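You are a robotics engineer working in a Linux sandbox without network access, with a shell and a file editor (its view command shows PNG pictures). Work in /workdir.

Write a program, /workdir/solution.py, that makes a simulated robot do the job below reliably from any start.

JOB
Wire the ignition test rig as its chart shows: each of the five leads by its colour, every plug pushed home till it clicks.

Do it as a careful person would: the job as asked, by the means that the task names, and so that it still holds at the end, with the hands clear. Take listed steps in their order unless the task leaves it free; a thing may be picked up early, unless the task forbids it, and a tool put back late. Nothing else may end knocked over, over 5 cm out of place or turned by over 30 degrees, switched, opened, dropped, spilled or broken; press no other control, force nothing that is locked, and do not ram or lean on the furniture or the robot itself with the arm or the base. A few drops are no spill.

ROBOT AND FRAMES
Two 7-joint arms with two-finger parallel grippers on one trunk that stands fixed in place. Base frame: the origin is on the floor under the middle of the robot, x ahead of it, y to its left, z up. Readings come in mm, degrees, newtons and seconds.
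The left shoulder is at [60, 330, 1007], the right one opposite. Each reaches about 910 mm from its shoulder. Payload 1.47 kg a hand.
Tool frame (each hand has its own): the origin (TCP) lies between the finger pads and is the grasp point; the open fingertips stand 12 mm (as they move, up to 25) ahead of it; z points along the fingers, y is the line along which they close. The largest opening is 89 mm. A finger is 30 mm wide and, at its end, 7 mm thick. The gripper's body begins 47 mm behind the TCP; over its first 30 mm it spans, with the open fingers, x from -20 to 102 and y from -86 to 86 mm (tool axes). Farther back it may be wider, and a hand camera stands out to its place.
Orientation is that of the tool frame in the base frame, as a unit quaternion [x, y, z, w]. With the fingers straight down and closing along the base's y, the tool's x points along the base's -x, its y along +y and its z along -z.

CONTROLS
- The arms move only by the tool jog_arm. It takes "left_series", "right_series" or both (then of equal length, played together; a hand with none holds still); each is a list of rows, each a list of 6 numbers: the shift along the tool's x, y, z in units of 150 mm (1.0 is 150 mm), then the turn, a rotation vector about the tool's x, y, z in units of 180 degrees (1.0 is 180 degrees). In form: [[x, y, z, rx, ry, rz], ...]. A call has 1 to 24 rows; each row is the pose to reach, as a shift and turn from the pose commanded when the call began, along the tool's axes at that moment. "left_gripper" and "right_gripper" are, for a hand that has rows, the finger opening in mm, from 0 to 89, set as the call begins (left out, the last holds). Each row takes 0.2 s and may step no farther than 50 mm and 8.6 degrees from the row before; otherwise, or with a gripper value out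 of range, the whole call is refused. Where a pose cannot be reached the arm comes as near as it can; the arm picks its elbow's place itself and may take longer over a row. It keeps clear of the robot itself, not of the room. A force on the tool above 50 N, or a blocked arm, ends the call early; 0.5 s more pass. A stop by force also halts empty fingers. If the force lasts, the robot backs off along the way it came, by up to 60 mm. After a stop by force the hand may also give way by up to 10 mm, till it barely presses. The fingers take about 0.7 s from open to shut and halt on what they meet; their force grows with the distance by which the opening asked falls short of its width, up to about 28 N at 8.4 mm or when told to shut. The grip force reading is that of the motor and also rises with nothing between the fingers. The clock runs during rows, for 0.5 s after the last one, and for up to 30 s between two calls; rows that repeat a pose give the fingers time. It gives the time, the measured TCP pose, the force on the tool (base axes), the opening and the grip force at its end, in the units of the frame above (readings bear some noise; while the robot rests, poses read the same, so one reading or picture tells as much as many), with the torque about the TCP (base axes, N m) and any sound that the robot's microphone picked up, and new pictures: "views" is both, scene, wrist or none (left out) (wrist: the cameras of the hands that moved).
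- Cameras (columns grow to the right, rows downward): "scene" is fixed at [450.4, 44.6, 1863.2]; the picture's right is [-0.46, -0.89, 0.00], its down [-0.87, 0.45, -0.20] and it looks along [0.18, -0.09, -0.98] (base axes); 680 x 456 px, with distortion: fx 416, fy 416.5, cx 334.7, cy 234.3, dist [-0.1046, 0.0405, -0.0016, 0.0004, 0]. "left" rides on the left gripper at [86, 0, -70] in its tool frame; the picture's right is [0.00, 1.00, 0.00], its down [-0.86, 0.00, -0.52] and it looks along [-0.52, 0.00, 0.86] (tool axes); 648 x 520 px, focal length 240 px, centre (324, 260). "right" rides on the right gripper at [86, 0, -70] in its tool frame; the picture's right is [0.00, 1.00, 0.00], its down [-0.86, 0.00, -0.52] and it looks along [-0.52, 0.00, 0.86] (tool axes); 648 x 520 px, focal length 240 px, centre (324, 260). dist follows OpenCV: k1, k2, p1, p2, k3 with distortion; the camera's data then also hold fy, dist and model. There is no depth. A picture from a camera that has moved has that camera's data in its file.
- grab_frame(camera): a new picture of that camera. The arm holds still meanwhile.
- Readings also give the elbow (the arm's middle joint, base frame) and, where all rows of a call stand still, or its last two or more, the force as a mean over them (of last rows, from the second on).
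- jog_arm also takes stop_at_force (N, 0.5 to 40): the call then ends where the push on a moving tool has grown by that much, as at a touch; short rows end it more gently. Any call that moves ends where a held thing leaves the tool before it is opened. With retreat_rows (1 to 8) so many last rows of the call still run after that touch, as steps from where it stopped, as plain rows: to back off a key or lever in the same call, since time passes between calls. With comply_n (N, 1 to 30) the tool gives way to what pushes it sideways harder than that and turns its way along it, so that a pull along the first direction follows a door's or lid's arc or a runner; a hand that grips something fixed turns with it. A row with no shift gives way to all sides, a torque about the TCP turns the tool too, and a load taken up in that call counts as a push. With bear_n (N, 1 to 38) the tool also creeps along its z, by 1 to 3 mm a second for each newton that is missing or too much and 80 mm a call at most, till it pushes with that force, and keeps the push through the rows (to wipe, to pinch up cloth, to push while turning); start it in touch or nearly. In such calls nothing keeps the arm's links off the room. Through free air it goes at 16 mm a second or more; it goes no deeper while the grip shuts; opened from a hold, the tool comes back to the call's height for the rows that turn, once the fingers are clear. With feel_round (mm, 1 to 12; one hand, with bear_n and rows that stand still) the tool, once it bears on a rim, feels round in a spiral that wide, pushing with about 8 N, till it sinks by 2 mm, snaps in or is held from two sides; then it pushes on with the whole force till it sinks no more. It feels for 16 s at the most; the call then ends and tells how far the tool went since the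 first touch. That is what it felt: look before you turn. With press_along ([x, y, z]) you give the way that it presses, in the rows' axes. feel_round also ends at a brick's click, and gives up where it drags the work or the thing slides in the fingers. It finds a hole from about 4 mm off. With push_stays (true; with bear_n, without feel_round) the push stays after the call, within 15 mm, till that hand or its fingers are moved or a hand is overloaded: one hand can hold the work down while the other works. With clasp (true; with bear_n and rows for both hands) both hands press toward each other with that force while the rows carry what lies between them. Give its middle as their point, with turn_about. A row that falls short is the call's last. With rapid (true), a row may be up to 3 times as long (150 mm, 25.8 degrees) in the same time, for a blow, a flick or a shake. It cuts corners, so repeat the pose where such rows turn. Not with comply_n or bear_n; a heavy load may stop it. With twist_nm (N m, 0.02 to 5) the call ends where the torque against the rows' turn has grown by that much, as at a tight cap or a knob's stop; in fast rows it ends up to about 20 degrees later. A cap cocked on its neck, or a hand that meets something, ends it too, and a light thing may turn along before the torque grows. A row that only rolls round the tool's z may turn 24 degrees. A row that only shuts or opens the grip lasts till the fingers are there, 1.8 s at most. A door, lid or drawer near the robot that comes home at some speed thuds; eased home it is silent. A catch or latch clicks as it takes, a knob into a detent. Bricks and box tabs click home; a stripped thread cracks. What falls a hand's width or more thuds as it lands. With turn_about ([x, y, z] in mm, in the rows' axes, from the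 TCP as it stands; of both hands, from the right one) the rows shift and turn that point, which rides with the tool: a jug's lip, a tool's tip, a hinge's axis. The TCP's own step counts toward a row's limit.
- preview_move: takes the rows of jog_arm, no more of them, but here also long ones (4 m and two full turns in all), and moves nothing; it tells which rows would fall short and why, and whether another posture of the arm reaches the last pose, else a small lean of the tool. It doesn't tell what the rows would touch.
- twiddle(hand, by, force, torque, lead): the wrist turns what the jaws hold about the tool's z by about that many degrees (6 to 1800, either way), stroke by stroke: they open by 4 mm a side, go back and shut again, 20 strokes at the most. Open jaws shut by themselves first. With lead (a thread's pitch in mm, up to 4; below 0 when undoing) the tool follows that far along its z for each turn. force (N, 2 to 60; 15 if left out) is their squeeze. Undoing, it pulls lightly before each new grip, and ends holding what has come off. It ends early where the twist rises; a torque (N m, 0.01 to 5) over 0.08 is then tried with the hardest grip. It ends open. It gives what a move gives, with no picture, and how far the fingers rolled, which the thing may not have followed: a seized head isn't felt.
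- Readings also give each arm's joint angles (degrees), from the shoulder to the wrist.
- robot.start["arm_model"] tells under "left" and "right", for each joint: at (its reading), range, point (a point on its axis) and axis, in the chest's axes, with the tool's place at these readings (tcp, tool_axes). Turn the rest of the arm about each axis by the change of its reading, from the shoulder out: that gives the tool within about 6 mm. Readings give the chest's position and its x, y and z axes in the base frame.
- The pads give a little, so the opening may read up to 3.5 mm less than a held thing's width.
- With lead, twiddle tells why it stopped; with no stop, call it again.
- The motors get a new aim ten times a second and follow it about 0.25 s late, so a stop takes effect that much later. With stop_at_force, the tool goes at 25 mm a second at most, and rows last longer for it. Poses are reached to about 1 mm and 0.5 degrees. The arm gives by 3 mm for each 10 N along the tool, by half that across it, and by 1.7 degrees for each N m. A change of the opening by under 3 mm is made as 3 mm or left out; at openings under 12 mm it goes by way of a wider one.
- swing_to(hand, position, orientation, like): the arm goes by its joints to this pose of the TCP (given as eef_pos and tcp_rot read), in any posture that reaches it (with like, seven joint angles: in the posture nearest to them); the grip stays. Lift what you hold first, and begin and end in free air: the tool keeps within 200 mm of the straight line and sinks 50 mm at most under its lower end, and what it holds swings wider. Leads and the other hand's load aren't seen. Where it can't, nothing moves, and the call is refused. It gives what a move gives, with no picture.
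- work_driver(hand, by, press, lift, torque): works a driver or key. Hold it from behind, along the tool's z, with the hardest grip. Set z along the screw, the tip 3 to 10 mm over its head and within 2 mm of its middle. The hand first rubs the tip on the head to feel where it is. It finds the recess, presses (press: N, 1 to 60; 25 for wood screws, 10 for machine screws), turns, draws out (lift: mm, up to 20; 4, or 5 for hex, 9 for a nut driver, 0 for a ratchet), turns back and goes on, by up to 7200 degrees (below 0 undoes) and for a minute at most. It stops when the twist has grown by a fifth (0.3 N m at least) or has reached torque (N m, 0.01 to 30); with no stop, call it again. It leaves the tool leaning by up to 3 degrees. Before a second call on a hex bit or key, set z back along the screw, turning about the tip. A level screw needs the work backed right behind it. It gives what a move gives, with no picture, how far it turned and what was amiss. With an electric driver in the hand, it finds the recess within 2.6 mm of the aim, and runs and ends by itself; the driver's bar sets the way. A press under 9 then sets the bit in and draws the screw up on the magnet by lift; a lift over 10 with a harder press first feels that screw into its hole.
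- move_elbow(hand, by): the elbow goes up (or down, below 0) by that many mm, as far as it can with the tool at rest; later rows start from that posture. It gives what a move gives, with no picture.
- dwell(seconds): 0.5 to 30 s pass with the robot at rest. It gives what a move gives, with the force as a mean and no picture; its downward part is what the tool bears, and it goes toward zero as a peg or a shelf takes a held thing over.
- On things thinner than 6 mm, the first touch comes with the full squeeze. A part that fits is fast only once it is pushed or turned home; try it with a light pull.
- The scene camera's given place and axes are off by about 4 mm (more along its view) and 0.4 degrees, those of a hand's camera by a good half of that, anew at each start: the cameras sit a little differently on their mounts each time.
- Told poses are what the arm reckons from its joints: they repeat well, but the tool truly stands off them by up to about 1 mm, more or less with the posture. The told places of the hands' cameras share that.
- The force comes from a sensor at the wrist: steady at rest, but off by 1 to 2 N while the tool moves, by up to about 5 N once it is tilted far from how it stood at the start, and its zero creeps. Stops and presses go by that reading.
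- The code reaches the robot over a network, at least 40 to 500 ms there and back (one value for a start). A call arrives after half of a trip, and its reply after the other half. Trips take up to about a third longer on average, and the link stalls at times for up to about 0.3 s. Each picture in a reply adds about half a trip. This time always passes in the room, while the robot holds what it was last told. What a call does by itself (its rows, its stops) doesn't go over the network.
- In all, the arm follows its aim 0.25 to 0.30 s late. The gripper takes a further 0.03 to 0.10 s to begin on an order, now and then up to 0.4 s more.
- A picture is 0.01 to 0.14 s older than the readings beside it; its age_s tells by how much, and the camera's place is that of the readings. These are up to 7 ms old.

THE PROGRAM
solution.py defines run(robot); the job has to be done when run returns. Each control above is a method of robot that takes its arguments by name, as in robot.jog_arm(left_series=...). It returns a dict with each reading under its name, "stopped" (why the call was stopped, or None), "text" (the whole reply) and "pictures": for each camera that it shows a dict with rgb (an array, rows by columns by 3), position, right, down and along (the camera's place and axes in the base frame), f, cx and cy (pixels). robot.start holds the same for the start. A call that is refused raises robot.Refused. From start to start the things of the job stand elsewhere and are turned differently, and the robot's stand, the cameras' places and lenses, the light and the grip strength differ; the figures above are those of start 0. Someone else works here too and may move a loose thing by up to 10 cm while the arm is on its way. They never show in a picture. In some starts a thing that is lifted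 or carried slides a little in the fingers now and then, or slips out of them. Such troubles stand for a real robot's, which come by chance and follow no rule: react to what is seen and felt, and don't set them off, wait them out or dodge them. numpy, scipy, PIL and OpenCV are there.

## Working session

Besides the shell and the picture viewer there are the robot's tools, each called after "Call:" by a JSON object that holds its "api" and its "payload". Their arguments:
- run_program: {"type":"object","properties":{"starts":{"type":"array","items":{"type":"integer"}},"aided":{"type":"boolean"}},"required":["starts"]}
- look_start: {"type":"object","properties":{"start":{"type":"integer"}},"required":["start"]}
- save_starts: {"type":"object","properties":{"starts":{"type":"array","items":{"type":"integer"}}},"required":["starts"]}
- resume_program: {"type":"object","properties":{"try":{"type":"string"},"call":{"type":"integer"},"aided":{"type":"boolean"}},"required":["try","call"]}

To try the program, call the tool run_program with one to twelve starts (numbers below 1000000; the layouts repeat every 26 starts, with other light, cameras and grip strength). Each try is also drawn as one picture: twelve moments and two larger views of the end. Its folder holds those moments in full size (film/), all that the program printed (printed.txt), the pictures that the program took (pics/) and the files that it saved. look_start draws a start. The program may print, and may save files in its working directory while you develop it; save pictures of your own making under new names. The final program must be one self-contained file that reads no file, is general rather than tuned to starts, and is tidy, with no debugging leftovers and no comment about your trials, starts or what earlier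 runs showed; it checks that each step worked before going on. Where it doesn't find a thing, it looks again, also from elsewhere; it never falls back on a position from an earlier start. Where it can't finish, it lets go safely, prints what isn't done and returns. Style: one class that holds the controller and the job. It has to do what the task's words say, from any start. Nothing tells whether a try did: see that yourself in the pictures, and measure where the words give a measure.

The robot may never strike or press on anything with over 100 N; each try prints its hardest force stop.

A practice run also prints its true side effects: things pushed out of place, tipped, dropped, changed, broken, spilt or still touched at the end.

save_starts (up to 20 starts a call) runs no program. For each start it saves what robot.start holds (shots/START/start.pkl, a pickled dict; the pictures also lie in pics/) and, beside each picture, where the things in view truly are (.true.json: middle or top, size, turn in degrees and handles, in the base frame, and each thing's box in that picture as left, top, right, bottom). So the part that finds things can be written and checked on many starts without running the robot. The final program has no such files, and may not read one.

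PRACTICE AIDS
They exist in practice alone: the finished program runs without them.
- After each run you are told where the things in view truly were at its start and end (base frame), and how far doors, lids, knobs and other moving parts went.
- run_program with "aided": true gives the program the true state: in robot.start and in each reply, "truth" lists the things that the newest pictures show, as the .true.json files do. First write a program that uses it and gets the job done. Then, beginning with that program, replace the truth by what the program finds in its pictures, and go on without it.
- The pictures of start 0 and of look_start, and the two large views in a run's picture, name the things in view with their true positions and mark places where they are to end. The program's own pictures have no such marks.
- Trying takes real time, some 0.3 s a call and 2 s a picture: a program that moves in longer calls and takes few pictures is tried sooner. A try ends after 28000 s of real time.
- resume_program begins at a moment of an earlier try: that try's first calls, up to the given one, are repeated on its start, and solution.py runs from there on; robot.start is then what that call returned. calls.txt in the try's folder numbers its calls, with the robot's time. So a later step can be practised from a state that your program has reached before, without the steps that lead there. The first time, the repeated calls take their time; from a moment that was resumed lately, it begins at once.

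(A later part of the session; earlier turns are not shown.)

Call:
{"api": "run_program", "payload": {"starts": [182,183,186,187,190,191,193,199,204,223,4711,860021]}}

```text
start 182: the program ran to its end; ended at 1269 s after 459 calls; force stops 0; side effects: none; picture: runs/038_start182/film.png
truly, at the start (base frame, mm): black lead middle [558.0, 85.0, 742.0]; black plug middle [546.0, 359.0, 746.0], turned 2.0 degrees; black plug middle [568.0, -189.0, 746.0], turned -178.0 degrees; blue lead middle [679.0, -78.0, 742.0]; blue plug middle [689.0, 170.0, 746.0], turned -3.0 degrees; blue plug middle [667.0, -326.0, 746.0], turned 177.0 degrees; red lead middle [612.0, 133.0, 742.0]; red plug middle [611.0, 359.0, 746.0], turned 0.0 degrees; red plug middle [611.0, -92.0, 746.0], turned 180.0 degrees; green lead middle [634.0, -244.0, 743.0]; green plug middle [709.0, -34.0, 746.0], turned 74.0 degrees; green plug middle [610.0, -467.0, 746.0], turned 176.0 degrees; yellow lead middle [643.0, 2.0, 743.0]; yellow plug middle [641.0, 195.0, 746.0], turned -7.0 degrees; yellow plug middle [669.0, -190.0, 746.0], turned -175.0 degrees
truly, at the end (base frame, mm): black lead middle [591.0, -133.0, 756.0]; black plug middle [712.0, 25.0, 777.0], turned 94.0 degrees; black plug middle [712.0, -300.0, 777.0], turned 160.0 degrees; blue lead middle [603.0, -83.0, 757.0]; blue plug middle [712.0, 65.0, 776.0], turned -101.0 degrees; blue plug middle [712.0, -208.0, 776.0], turned 127.0 degrees; red lead middle [621.0, -237.0, 761.0]; red plug middle [712.0, -117.0, 777.0], turned 89.0 degrees; red plug middle [712.0, -344.0, 777.0], turned 160.0 degrees; green lead middle [615.0, 36.0, 767.0]; green plug middle [712.0, 178.0, 776.0], turned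 -177.0 degrees; green plug middle [712.0, -53.0, 776.0], turned -157.0 degrees; yellow lead middle [613.0, 186.0, 757.0]; yellow plug middle [712.0, 270.0, 777.0], turned -141.0 degrees; yellow plug middle [712.0, 105.0, 776.0], turned 132.0 degrees

start 183: the program ran to its end; ended at 1084 s after 408 calls; force stops 1, the hardest at 50 N; side effects: none; picture: runs/038_start183/film.png
truly, at the start (base frame, mm): black lead middle [553.0, 33.0, 742.0]; black plug middle [606.0, 301.0, 746.0], turned -12.0 degrees; black plug middle [496.0, -235.0, 746.0], turned 166.0 degrees; blue lead middle [578.0, -38.0, 744.0]; blue plug middle [613.0, 206.0, 747.0], turned 4.0 degrees; blue plug middle [540.0, -283.0, 746.0], turned 171.0 degrees; red lead middle [608.0, 201.0, 743.0]; red plug middle [622.0, 425.0, 746.0], turned -2.0 degrees; red plug middle [585.0, -23.0, 746.0], turned 168.0 degrees; green lead middle [608.0, -104.0, 742.0]; green plug middle [616.0, 124.0, 746.0], turned -2.0 degrees; green plug middle [598.0, -331.0, 746.0], turned 177.0 degrees; yellow lead middle [674.0, 102.0, 743.0]; yellow plug middle [654.0, 295.0, 746.0], turned 6.0 degrees; yellow plug middle [693.0, -92.0, 746.0], turned -174.0 degrees
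truly, at the end (base frame, mm): black lead middle [591.0, -34.0, 752.0]; black plug middle [712.0, 125.0, 777.0], turned 94.0 degrees; black plug middle [712.0, -200.0, 777.0], turned -173.0 degrees; blue lead middle [628.0, 66.0, 760.0]; blue plug middle [712.0, 165.0, 777.0], turned 89.0 degrees; blue plug middle [712.0, -108.0, 777.0], turned 94.0 degrees; red lead middle [609.0, -147.0, 761.0]; red plug middle [712.0, -17.0, 777.0], turned 92.0 degrees; red plug middle [712.0, -244.0, 777.0], turned -92.0 degrees; green lead middle [609.0, 141.0, 758.0]; green plug middle [712.0, 278.0, 777.0], turned -177.0 degrees; green plug middle [712.0, 47.0, 777.0], turned 96.0 degrees; yellow lead middle [654.0, 250.0, 755.0]; yellow plug middle [712.0, 370.0, 777.0], turned 174.0 degrees; yellow plug middle [712.0, 205.0, 777.0], turned -93.0 degrees; orange shop t-shirt middle [758.0, -566.0, 784.0], its own corners (two of the hem, then the upper outer ends) [[750.0, -473.0, 743.0], [776.0, -577.0, 742.0], [629.0, -486.0, 752.0], [817.0, -498.0, 741.0]], the middle of its top edge [726.0, -677.0, 745.0], 12% lying open

start 186: the program ran to its end; ended at 1237 s after 427 calls; force stops 0; side effects: none; picture: runs/038_start186/film.png
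truly, at the start (base frame, mm): black lead middle [502.0, 69.0, 742.0]; black plug middle [472.0, 342.0, 746.0], turned 6.0 degrees; black plug middle [537.0, -203.0, 746.0], turned -173.0 degrees; blue lead middle [563.0, -57.0, 742.0]; blue plug middle [575.0, 191.0, 746.0], turned -3.0 degrees; blue plug middle [549.0, -305.0, 746.0], turned 177.0 degrees; red lead middle [510.0, 225.0, 743.0]; red plug middle [490.0, 447.0, 746.0], turned 8.0 degrees; red plug middle [453.0, 23.0, 747.0], turned -136.0 degrees; green lead middle [515.0, -112.0, 744.0]; green plug middle [563.0, 109.0, 746.0], turned -6.0 degrees; green plug middle [504.0, -335.0, 746.0], turned 11.0 degrees; yellow lead middle [623.0, 160.0, 743.0]; yellow plug middle [640.0, 354.0, 746.0], turned -5.0 degrees; yellow plug middle [605.0, -34.0, 746.0], turned 175.0 degrees
truly, at the end (base frame, mm): black lead middle [549.0, -65.0, 752.0]; black plug middle [662.0, 75.0, 777.0], turned 94.0 degrees; black plug middle [662.0, -250.0, 776.0], turned -157.0 degrees; blue lead middle [572.0, 4.0, 752.0]; blue plug middle [662.0, 115.0, 777.0], turned 93.0 degrees; blue plug middle [662.0, -158.0, 777.0], turned -144.0 degrees; red lead middle [565.0, -207.0, 761.0]; red plug middle [662.0, -67.0, 777.0], turned 94.0 degrees; red plug middle [662.0, -294.0, 777.0], turned -145.0 degrees; green lead middle [555.0, 106.0, 762.0]; green plug middle [662.0, 228.0, 777.0], turned 90.0 degrees; green plug middle [662.0, -3.0, 777.0], turned -89.0 degrees; yellow lead middle [568.0, 222.0, 757.0]; yellow plug middle [662.0, 320.0, 777.0], turned -101.0 degrees; yellow plug middle [662.0, 155.0, 776.0], turned -91.0 degrees; orange shop t-shirt middle [708.0, -617.0, 784.0], its own corners (two of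 the hem, then the upper outer ends) [[700.0, -523.0, 743.0], [726.0, -627.0, 742.0], [579.0, -536.0, 752.0], [767.0, -548.0, 741.0]], the middle of its top edge [676.0, -727.0, 745.0], 12% lying open

start 187: the program ran to its end; ended at 2242 s after 828 calls; force stops 0; side effects: none; picture: runs/038_start187/film.png
truly, at the start (base frame, mm): black lead middle [430.0, 34.0, 742.0]; black plug middle [433.0, 309.0, 746.0], turned -1.0 degrees; black plug middle [424.0, -240.0, 746.0], turned 179.0 degrees; blue lead middle [395.0, -101.0, 742.0]; blue plug middle [386.0, 147.0, 746.0], turned 2.0 degrees; blue plug middle [402.0, -349.0, 746.0], turned -178.0 degrees; red lead middle [521.0, -58.0, 742.0]; red plug middle [505.0, 165.0, 746.0], turned -6.0 degrees; red plug middle [549.0, -278.0, 746.0], turned -178.0 degrees; green lead middle [563.0, -147.0, 743.0]; green plug middle [526.0, 77.0, 747.0], turned 95.0 degrees; green plug middle [589.0, -373.0, 746.0], turned -172.0 degrees; yellow lead middle [531.0, -3.0, 743.0]; yellow plug middle [576.0, 187.0, 746.0], turned -14.0 degrees; yellow plug middle [491.0, -193.0, 746.0], turned 176.0 degrees
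truly, at the end (base frame, mm): black lead middle [503.0, -158.0, 759.0]; black plug middle [612.0, -25.0, 776.0], turned 104.0 degrees; black plug middle [612.0, -350.0, 776.0], turned -167.0 degrees; blue lead middle [499.0, -110.0, 760.0]; blue plug middle [612.0, 15.0, 777.0], turned 140.0 degrees; blue plug middle [612.0, -258.0, 776.0], turned 164.0 degrees; red lead middle [503.0, -275.0, 756.0]; red plug middle [612.0, -167.0, 777.0], turned -117.0 degrees; red plug middle [612.0, -394.0, 776.0], turned -171.0 degrees; green lead middle [518.0, -21.0, 767.0]; green plug middle [612.0, 128.0, 777.0], turned 102.0 degrees; green plug middle [612.0, -103.0, 777.0], turned 93.0 degrees; yellow lead middle [516.0, 126.0, 760.0]; yellow plug middle [612.0, 220.0, 776.0], turned -96.0 degrees; yellow plug middle [612.0, 55.0, 776.0], turned 139.0 degrees; orange shop t-shirt middle [658.0, -716.0, 784.0], its own corners (two of the hem, then the upper outer ends) [[650.0, -623.0, 743.0], [676.0, -727.0, 742.0], [529.0, -636.0, 752.0], [717.0, -648.0, 741.0]], the middle of its top edge [626.0, -827.0, 745.0], 12% lying open

start 190: the program ran to its end; ended at 1379 s after 496 calls; force stops 0; side effects: none; picture: runs/038_start190/film.png
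truly, at the start (base frame, mm): black lead middle [533.0, 6.0, 742.0]; black plug middle [520.0, 281.0, 746.0], turned 3.0 degrees; black plug middle [545.0, -268.0, 746.0], turned -177.0 degrees; blue lead middle [477.0, -93.0, 742.0]; blue plug middle [518.0, 151.0, 746.0], turned -9.0 degrees; blue plug middle [433.0, -337.0, 746.0], turned 171.0 degrees; red lead middle [486.0, 35.0, 743.0]; red plug middle [488.0, 260.0, 746.0], turned -1.0 degrees; red plug middle [475.0, -187.0, 746.0], turned 166.0 degrees; green lead middle [564.0, -185.0, 743.0]; green plug middle [516.0, 37.0, 746.0], turned 165.0 degrees; green plug middle [620.0, -405.0, 746.0], turned -166.0 degrees; yellow lead middle [562.0, 178.0, 743.0]; yellow plug middle [552.0, 372.0, 746.0], turned 3.0 degrees; yellow plug middle [570.0, -17.0, 746.0], turned -177.0 degrees
truly, at the end (base frame, mm): black lead middle [491.0, -85.0, 752.0]; black plug middle [612.0, 75.0, 777.0], turned 91.0 degrees; black plug middle [612.0, -250.0, 776.0], turned -140.0 degrees; blue lead middle [498.0, -19.0, 754.0]; blue plug middle [612.0, 115.0, 777.0], turned -99.0 degrees; blue plug middle [612.0, -158.0, 777.0], turned -155.0 degrees; red lead middle [503.0, -177.0, 756.0]; red plug middle [612.0, -67.0, 777.0], turned -177.0 degrees; red plug middle [612.0, -294.0, 776.0], turned -137.0 degrees; green lead middle [510.0, 128.0, 758.0]; green plug middle [612.0, 228.0, 777.0], turned -100.0 degrees; green plug middle [612.0, -3.0, 776.0], turned -158.0 degrees; yellow lead middle [519.0, 216.0, 766.0]; yellow plug middle [612.0, 320.0, 777.0], turned 121.0 degrees; yellow plug middle [612.0, 155.0, 777.0], turned -91.0 degrees; orange shop t-shirt middle [658.0, -616.0, 784.0], its own corners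 (two of the hem, then the upper outer ends) [[650.0, -523.0, 743.0], [676.0, -627.0, 742.0], [529.0, -536.0, 752.0], [717.0, -548.0, 741.0]], the middle of its top edge [626.0, -727.0, 745.0], 12% lying open

start 191: the program ran to its end; ended at 1272 s after 496 calls; force stops 0; side effects: none; picture: runs/038_start191/film.png
truly, at the start (base frame, mm): black lead middle [543.0, 8.0, 742.0]; black plug middle [565.0, 282.0, 746.0], turned -5.0 degrees; black plug middle [519.0, -265.0, 746.0], turned 175.0 degrees; blue lead middle [456.0, -71.0, 742.0]; blue plug middle [439.0, 177.0, 746.0], turned 0.0 degrees; blue plug middle [475.0, -319.0, 746.0], turned -177.0 degrees; red lead middle [468.0, 99.0, 743.0]; red plug middle [493.0, 324.0, 746.0], turned -8.0 degrees; red plug middle [439.0, -124.0, 747.0], turned -105.0 degrees; green lead middle [580.0, -107.0, 742.0]; green plug middle [568.0, 120.0, 746.0], turned 3.0 degrees; green plug middle [590.0, -334.0, 746.0], turned -177.0 degrees; yellow lead middle [647.0, 151.0, 743.0]; yellow plug middle [646.0, 346.0, 746.0], turned 0.0 degrees; yellow plug middle [646.0, -43.0, 746.0], turned 180.0 degrees
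truly, at the end (base frame, mm): black lead middle [541.0, -133.0, 753.0]; black plug middle [662.0, 25.0, 777.0], turned 122.0 degrees; blue lead middle [579.0, -91.0, 767.0]; blue plug middle [662.0, 65.0, 777.0], turned 107.0 degrees; blue plug middle [662.0, -208.0, 776.0], turned -144.0 degrees; red lead middle [557.0, -213.0, 759.0]; red plug middle [662.0, -117.0, 776.0], turned 91.0 degrees; red plug middle [662.0, -344.0, 776.0], turned -177.0 degrees; green lead middle [553.0, 60.0, 754.0]; green plug middle [662.0, 178.0, 777.0], turned -174.0 degrees; green plug middle [662.0, -53.0, 777.0], turned -94.0 degrees; yellow lead middle [576.0, 156.0, 760.0]; yellow plug middle [662.0, 270.0, 777.0], turned 108.0 degrees; yellow plug middle [662.0, 105.0, 777.0], turned -94.0 degrees

start 193: the program ran to its end; ended at 1804 s after 576 calls; force stops 0; side effects: none; picture: runs/038_start193/film.png
truly, at the start (base frame, mm): black lead middle [528.0, -68.0, 742.0]; black plug middle [500.0, 204.0, 746.0], turned 6.0 degrees; black plug middle [560.0, -341.0, 746.0], turned -175.0 degrees; blue lead middle [555.0, -171.0, 743.0]; blue plug middle [588.0, 73.0, 746.0], turned -6.0 degrees; blue plug middle [523.0, -416.0, 746.0], turned 173.0 degrees; red lead middle [537.0, -19.0, 743.0]; red plug middle [559.0, 206.0, 746.0], turned 176.0 degrees; red plug middle [489.0, -239.0, 746.0], turned 165.0 degrees; green lead middle [645.0, -181.0, 743.0]; green plug middle [659.0, 46.0, 746.0], turned 106.0 degrees; green plug middle [647.0, -408.0, 746.0], turned -179.0 degrees; yellow lead middle [638.0, 52.0, 743.0]; yellow plug middle [625.0, 246.0, 746.0], turned 1.0 degrees; yellow plug middle [658.0, -141.0, 746.0], turned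 -173.0 degrees
truly, at the end (base frame, mm): black lead middle [553.0, -186.0, 767.0]; black plug middle [662.0, -25.0, 777.0], turned 91.0 degrees; black plug middle [662.0, -350.0, 777.0], turned -91.0 degrees; blue lead middle [552.0, -140.0, 761.0]; blue plug middle [662.0, 15.0, 777.0], turned -88.0 degrees; blue plug middle [662.0, -258.0, 776.0], turned 86.0 degrees; red lead middle [579.0, -258.0, 757.0]; red plug middle [662.0, -394.0, 776.0], turned 89.0 degrees; red plug middle [662.0, -167.0, 777.0], turned 89.0 degrees; green lead middle [556.0, 8.0, 755.0]; green plug middle [662.0, 128.0, 777.0], turned -87.0 degrees; green plug middle [662.0, -103.0, 776.0], turned 88.0 degrees; yellow lead middle [565.0, 128.0, 756.0]; yellow plug middle [662.0, 220.0, 777.0], turned -130.0 degrees; yellow plug middle [662.0, 55.0, 777.0], turned -94.0 degrees

start 199: the program ran to its end; ended at 1536 s after 513 calls; force stops 0; side effects: none; picture: runs/038_start199/film.png
truly, at the start (base frame, mm): black lead middle [470.0, -1.0, 743.0]; black plug middle [458.0, 262.0, 746.0], turned 22.0 degrees; black plug middle [453.0, -271.0, 746.0], turned -174.0 degrees; blue lead middle [461.0, -114.0, 743.0]; blue plug middle [432.0, 130.0, 746.0], turned 10.0 degrees; blue plug middle [482.0, -361.0, 746.0], turned -174.0 degrees; red lead middle [609.0, 178.0, 744.0]; red plug middle [655.0, 398.0, 746.0], turned -13.0 degrees; red plug middle [551.0, -40.0, 747.0], turned -107.0 degrees; green lead middle [548.0, -159.0, 742.0]; green plug middle [563.0, 68.0, 746.0], turned -11.0 degrees; green plug middle [531.0, -386.0, 746.0], turned 176.0 degrees; yellow lead middle [579.0, 123.0, 743.0]; yellow plug middle [565.0, 315.0,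 746.0], turned -2.0 degrees; yellow plug middle [601.0, -66.0, 746.0], turned 178.0 degrees
truly, at the end (base frame, mm): black lead middle [561.0, -66.0, 757.0]; black plug middle [662.0, 75.0, 777.0], turned 88.0 degrees; black plug middle [662.0, -250.0, 777.0], turned -90.0 degrees; blue lead middle [603.0, -75.0, 768.0]; blue plug middle [662.0, 115.0, 777.0], turned -117.0 degrees; blue plug middle [662.0, -158.0, 776.0], turned 166.0 degrees; red lead middle [568.0, -147.0, 763.0]; red plug middle [662.0, -67.0, 777.0], turned 92.0 degrees; red plug middle [662.0, -294.0, 776.0], turned -119.0 degrees; green lead middle [557.0, 104.0, 754.0]; green plug middle [662.0, 228.0, 776.0], turned 153.0 degrees; green plug middle [662.0, -3.0, 777.0], turned 111.0 degrees; yellow lead middle [563.0, 237.0, 758.0]; yellow plug middle [662.0, 320.0, 776.0], turned 141.0 degrees; yellow plug middle [662.0, 155.0, 776.0], turned -91.0 degrees; orange shop t-shirt middle [708.0, -616.0, 784.0], its own corners (two of the hem, then the upper outer ends) [[700.0, -523.0, 743.0], [726.0, -627.0, 742.0], [579.0, -536.0, 752.0], [767.0, -548.0, 741.0]], the middle of its top edge [676.0, -727.0, 745.0], 12% lying open

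start 204: the program ran to its end; ended at 1174 s after 430 calls; force stops 0; side effects: none; picture: runs/038_start204/film.png
truly, at the start (base frame, mm): black lead middle [605.0, 73.0, 744.0]; black plug middle [552.0, 337.0, 746.0], turned -7.0 degrees; black plug middle [684.0, -187.0, 747.0], turned 5.0 degrees; blue lead middle [655.0, -78.0, 743.0]; blue plug middle [638.0, 160.0, 747.0], turned -166.0 degrees; blue plug middle [668.0, -320.0, 746.0], turned -179.0 degrees; red lead middle [603.0, 129.0, 742.0]; red plug middle [622.0, 354.0, 746.0], turned -5.0 degrees; red plug middle [584.0, -95.0, 746.0], turned 175.0 degrees; green lead middle [659.0, -174.0, 743.0]; green plug middle [683.0, 51.0, 746.0], turned -5.0 degrees; green plug middle [637.0, -400.0, 746.0], turned 178.0 degrees; yellow lead middle [655.0, 81.0, 743.0]; yellow plug middle [642.0, 275.0, 746.0], turned 1.0 degrees; yellow plug middle [655.0, -112.0, 747.0], turned -30.0 degrees
truly, at the end (base frame, mm): black lead middle [592.0, -87.0, 753.0]; black plug middle [712.0, 75.0, 777.0], turned -92.0 degrees; blue lead middle [600.0, -15.0, 757.0]; blue plug middle [712.0, 115.0, 777.0], turned 96.0 degrees; blue plug middle [712.0, -158.0, 777.0], turned -94.0 degrees; red lead middle [602.0, -177.0, 758.0]; red plug middle [712.0, -67.0, 777.0], turned 91.0 degrees; green lead middle [645.0, 79.0, 753.0]; green plug middle [712.0, 228.0, 777.0], turned -92.0 degrees; green plug middle [712.0, -3.0, 777.0], turned -91.0 degrees; yellow lead middle [613.0, 235.0, 758.0]; yellow plug middle [712.0, 320.0, 777.0], turned 93.0 degrees; yellow plug middle [712.0, 155.0, 776.0], turned -92.0 degrees

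start 223: the program ran to its end; ended at 1122 s after 385 calls; force stops 0; side effects: none; picture: runs/038_start223/film.png
truly, at the start (base frame, mm): black lead middle [476.0, 148.0, 742.0]; black plug middle [472.0, 422.0, 746.0], turned 1.0 degrees; black plug middle [479.0, -127.0, 746.0], turned -179.0 degrees; blue lead middle [559.0, 13.0, 743.0]; blue plug middle [568.0, 256.0, 746.0], turned 11.0 degrees; blue plug middle [538.0, -233.0, 746.0], turned 177.0 degrees; red lead middle [560.0, 238.0, 742.0]; red plug middle [565.0, 463.0, 746.0], turned -2.0 degrees; red plug middle [557.0, 13.0, 746.0], turned 172.0 degrees; green lead middle [606.0, -42.0, 746.0]; green plug middle [651.0, 173.0, 747.0], turned 148.0 degrees; green plug middle [627.0, -266.0, 746.0], turned -170.0 degrees; yellow lead middle [630.0, 255.0, 743.0]; yellow plug middle [648.0, 449.0, 746.0], turned -6.0 degrees; yellow plug middle [610.0, 61.0, 746.0], turned 172.0 degrees
truly, at the end (base frame, mm): black lead middle [545.0, 30.0, 756.0]; black plug middle [662.0, 175.0, 777.0], turned 102.0 degrees; black plug middle [662.0, -150.0, 776.0], turned 169.0 degrees; blue lead middle [619.0, 44.0, 757.0]; blue plug middle [662.0, 215.0, 777.0], turned 91.0 degrees; blue plug middle [662.0, -58.0, 777.0], turned -91.0 degrees; red lead middle [562.0, -98.0, 758.0]; red plug middle [662.0, 33.0, 777.0], turned 144.0 degrees; red plug middle [662.0, -194.0, 776.0], turned 98.0 degrees; green lead middle [581.0, 245.0, 765.0]; green plug middle [662.0, 328.0, 777.0], turned 91.0 degrees; green plug middle [662.0, 97.0, 777.0], turned -90.0 degrees; yellow lead middle [568.0, 318.0, 759.0]; yellow plug middle [662.0, 420.0, 777.0], turned 92.0 degrees;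 yellow plug middle [662.0, 255.0, 777.0], turned -153.0 degrees; orange shop t-shirt middle [708.0, -516.0, 784.0], its own corners (two of the hem, then the upper outer ends) [[700.0, -423.0, 743.0], [726.0, -527.0, 742.0], [579.0, -436.0, 752.0], [767.0, -448.0, 741.0]], the middle of its top edge [676.0, -627.0, 745.0], 12% lying open

start 4711: the program ran to its end; ended at 1286 s after 442 calls; force stops 0; side effects: none; picture: runs/038_start4711/film.png
truly, at the start (base frame, mm): black lead middle [430.0, 34.0, 742.0]; black plug middle [433.0, 309.0, 746.0], turned -1.0 degrees; black plug middle [424.0, -240.0, 746.0], turned 179.0 degrees; blue lead middle [395.0, -101.0, 742.0]; blue plug middle [386.0, 147.0, 746.0], turned 2.0 degrees; blue plug middle [402.0, -349.0, 746.0], turned -178.0 degrees; red lead middle [521.0, -58.0, 742.0]; red plug middle [505.0, 165.0, 746.0], turned -6.0 degrees; red plug middle [549.0, -278.0, 746.0], turned -178.0 degrees; green lead middle [563.0, -147.0, 743.0]; green plug middle [526.0, 77.0, 747.0], turned 95.0 degrees; green plug middle [589.0, -373.0, 746.0], turned -172.0 degrees; yellow lead middle [531.0, -3.0, 743.0]; yellow plug middle [576.0, 187.0, 746.0], turned -14.0 degrees; yellow plug middle [491.0, -193.0, 746.0], turned 176.0 degrees
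truly, at the end (base frame, mm): black lead middle [494.0, -198.0, 757.0]; black plug middle [612.0, -25.0, 777.0], turned -148.0 degrees; black plug middle [612.0, -350.0, 777.0], turned 92.0 degrees; blue lead middle [497.0, -119.0, 754.0]; blue plug middle [612.0, 15.0, 777.0], turned 110.0 degrees; blue plug middle [612.0, -258.0, 776.0], turned -131.0 degrees; red lead middle [503.0, -278.0, 757.0]; red plug middle [612.0, -167.0, 776.0], turned 92.0 degrees; red plug middle [612.0, -394.0, 776.0], turned -169.0 degrees; green lead middle [532.0, -32.0, 759.0]; green plug middle [612.0, 128.0, 777.0], turned 96.0 degrees; green plug middle [612.0, -103.0, 776.0], turned -97.0 degrees; yellow lead middle [514.0, 130.0, 757.0]; yellow plug middle [612.0, 220.0, 777.0], turned -123.0 degrees; yellow plug middle [612.0, 55.0, 776.0], turned -98.0 degrees; orange shop t-shirt middle [658.0, -716.0, 784.0], its own corners (two of the hem, then the upper outer ends) [[650.0, -623.0, 743.0], [676.0, -727.0, 742.0], [529.0, -636.0, 752.0], [717.0, -648.0, 741.0]], the middle of its top edge [626.0, -827.0, 745.0], 12% lying open

start 860021: the program ran to its end; ended at 829 s after 326 calls; force stops 0; side effects: none; picture: runs/038_start860021/film.png
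truly, at the start (base frame, mm): black lead middle [520.0, 111.0, 743.0]; black plug middle [550.0, 383.0, 746.0], turned 170.0 degrees; black plug middle [484.0, -160.0, 746.0], turned 172.0 degrees; blue lead middle [517.0, -9.0, 744.0]; blue plug middle [548.0, 237.0, 747.0], turned -8.0 degrees; blue plug middle [487.0, -254.0, 746.0], turned -7.0 degrees; red lead middle [539.0, 256.0, 742.0]; red plug middle [592.0, 475.0, 746.0], turned -13.0 degrees; red plug middle [487.0, 37.0, 746.0], turned 167.0 degrees; green lead middle [621.0, -58.0, 742.0]; green plug middle [617.0, 170.0, 746.0], turned 0.0 degrees; green plug middle [622.0, -285.0, 746.0], turned -180.0 degrees; yellow lead middle [616.0, 200.0, 743.0]; yellow plug middle [661.0, 389.0, 746.0], turned -14.0 degrees; yellow plug middle [570.0, 11.0, 746.0], turned 166.0 degrees
truly, at the end (base frame, mm): black lead middle [591.0, 10.0, 754.0]; black plug middle [712.0, 175.0, 776.0], turned 161.0 degrees; black plug middle [712.0, -150.0, 777.0], turned -146.0 degrees; blue lead middle [596.0, 79.0, 756.0]; blue plug middle [712.0, 215.0, 776.0], turned -151.0 degrees; blue plug middle [712.0, -58.0, 776.0], turned -132.0 degrees; red lead middle [603.0, -80.0, 756.0]; red plug middle [712.0, 33.0, 776.0], turned 94.0 degrees; red plug middle [712.0, -194.0, 776.0], turned -162.0 degrees; green lead middle [661.0, 173.0, 753.0]; green plug middle [712.0, 328.0, 777.0], turned 118.0 degrees; green plug middle [712.0, 97.0, 777.0], turned -101.0 degrees; yellow lead middle [660.0, 299.0, 755.0]; yellow plug middle [712.0, 420.0, 777.0], turned 139.0 degrees; yellow plug middle [712.0, 255.0, 777.0], turned -94.0 degrees; orange shop t-shirt middle [758.0, -517.0, 784.0], its own corners (two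 of the hem, then the upper outer ends) [[750.0, -423.0, 743.0], [776.0, -527.0, 742.0], [629.0, -436.0, 752.0], [817.0, -448.0, 741.0]], the middle of its top edge [726.0, -627.0, 745.0], 12% lying open
```

```bash
cd /workdir && md5sum solution.py final_v8.py && cat seef.py && ls runs/038_start191 && ls runs/038_start191/pics | tail -12 && ls runs/038_start204/pics | tail -12
```

```text
1a225cbe640dd11230cd6b8202e34bb5  solution.py
1a225cbe640dd11230cd6b8202e34bb5  final_v8.py
"""pictures of a run without dev log: seef.py run n,n,... [cols]"""
import glob,re,cv2,sys,numpy as np
d='/workdir/runs/'+sys.argv[1]
calls=[l.split() for l in open(d+'/calls.txt')]
grabs=[int(c[0]) for c in calls if c[3]=='grab_frame']
pics=sorted((p for p in glob.glob(d+'/pics/*.png') if not '/000_' in p),key=lambda p:int(re.search(r'(\d+)_\w+\.png',p)[1]))
pm=dict(zip(grabs,pics)); ims=[]
for n in map(int,sys.argv[2].split(',')):
    im=np.ascontiguousarray(cv2.imread(pm[n])[::-1,::-1]); cv2.putText(im,str(n),(4,20),0,0.7,(0,255,255),2); ims.append(im)
c=int(sys.argv[3]) if len(sys.argv)>3 else 3
ims+=[np.zeros_like(ims[0])]*(-len(ims)%c)
cv2.imwrite('/workdir/v/a.png',np.vstack([np.hstack(ims[i:i+c]) for i in range(0,len(ims),c)]))
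calls.txt
film
film.png
pics
printed.txt
solution.py
457_left.json
457_left.png
458_right.json
458_right.png
544_left.json
544_left.png
545_right.json
545_right.png
547_left.json
547_left.png
548_right.json
548_right.png
390_left.json
390_left.png
391_right.json
391_right.png
477_left.json
477_left.png
478_right.json
478_right.png
480_left.json
480_left.png
481_right.json
481_right.png
```

```bash
cd /workdir && python3 - <<'E'
import cv2,numpy as np
for s,ns in (('191',(544,545,547,548)),('204',(477,478,480,481))):
    ims=[]
    import glob
    for n in ns:
        p=glob.glob(f'runs/038_start{s}/pics/{n}_*.png')[0]
        im=np.ascontiguousarray(cv2.imread(p)[::-1,::-1]); cv2.putText(im,p.split('/')[-1],(4,20),0,0.7,(0,255,255),2); ims.append(im)
    cv2.imwrite(f'v/end{s}.png',np.vstack([np.hstack(ims[:2]),np.hstack(ims[2:])]))
E
tail -8 runs/038_start191/calls.txt; ls runs/038_start191/film
```

```text
489 1263.3 s jog_arm
490 1265.9 s jog_arm
491 1266.0 s grab_frame
492 1266.3 s grab_frame
493 1268.1 s jog_arm
494 1268.2 s grab_frame
495 1268.4 s grab_frame
496 1271.7 s jog_arm
00_0s.png
01_38s.png
02_75s.png
03_124s.png
04_200s.png
05_308s.png
06_388s.png
07_547s.png
08_774s.png
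09_1016s.png
10_1130s.png
11_1272s.png
```

View /workdir/v/end191.png

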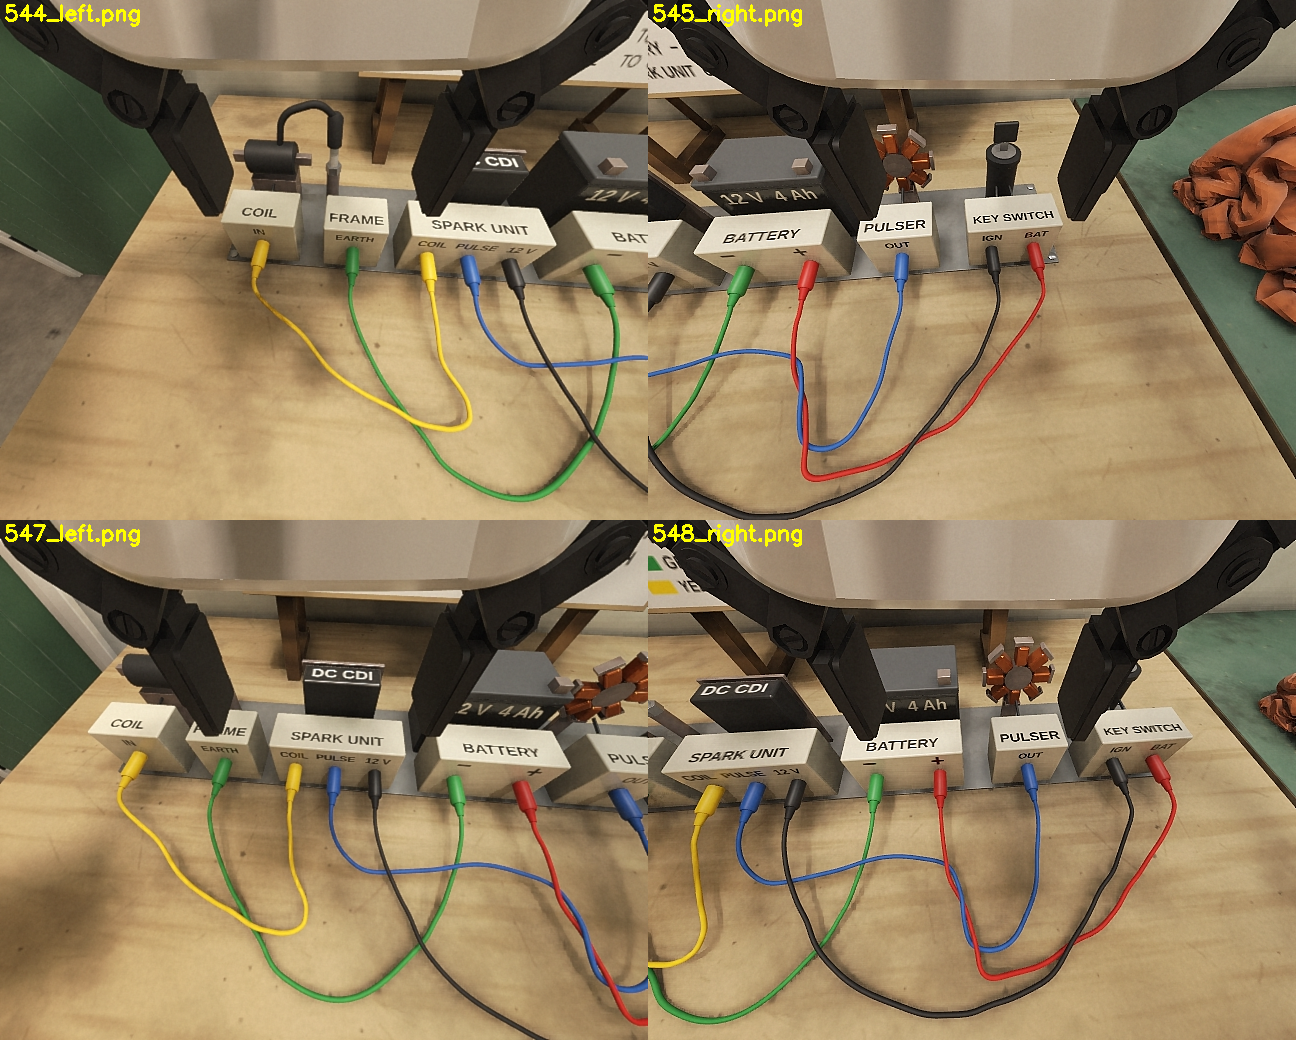

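View /workdir/v/end204.png

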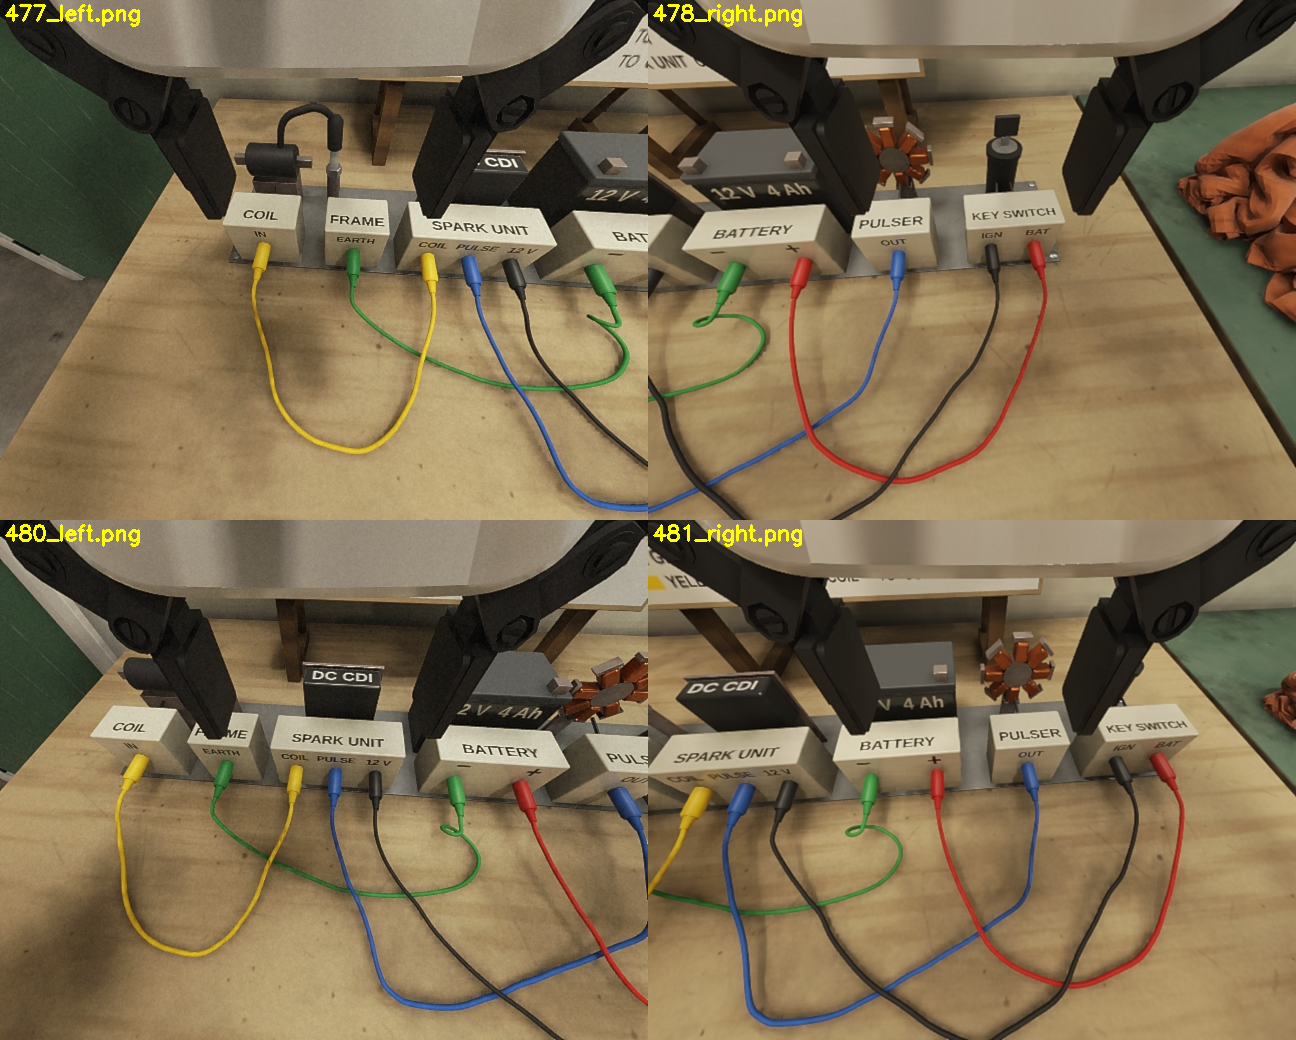

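```bash
cd /workdir && wc -l runs/038_*/calls.txt && python3 - <<'E'
import collections
for s in ('183','187','193'):
    calls=[l.split() for l in open(f'runs/038_start{s}/calls.txt')]
    print(s,collections.Counter(c[3] for c in calls))
    print([ ' '.join(c) for c in calls if len(c)>4][:20])
E
cat runs/038_start183/printed.txt; ls runs/038_start183/film runs/038_start187/film
```

```text
   459 runs/038_start182/calls.txt
   408 runs/038_start183/calls.txt
   427 runs/038_start186/calls.txt
   828 runs/038_start187/calls.txt
   496 runs/038_start190/calls.txt
   496 runs/038_start191/calls.txt
   576 runs/038_start193/calls.txt
   513 runs/038_start199/calls.txt
   430 runs/038_start204/calls.txt
   385 runs/038_start223/calls.txt
   442 runs/038_start4711/calls.txt
   326 runs/038_start860021/calls.txt
  5786 total
183 Counter({'jog_arm': 323, 'grab_frame': 82, 'swing_to': 3})
[]
187 Counter({'jog_arm': 651, 'grab_frame': 174, 'swing_to': 3})
[]
193 Counter({'jog_arm': 457, 'grab_frame': 112, 'swing_to': 7})
[]
runs/038_start183/film:
00_0s.png
01_39s.png
02_78s.png
03_129s.png
04_164s.png
05_243s.png
06_313s.png
07_444s.png
08_570s.png
09_816s.png
10_956s.png
11_1084s.png

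runs/038_start187/film:
00_0s.png
01_57s.png
02_98s.png
03_184s.png
04_305s.png
05_493s.png
06_709s.png
07_1000s.png
08_1255s.png
09_1565s.png
10_1840s.png
11_2242s.png
```

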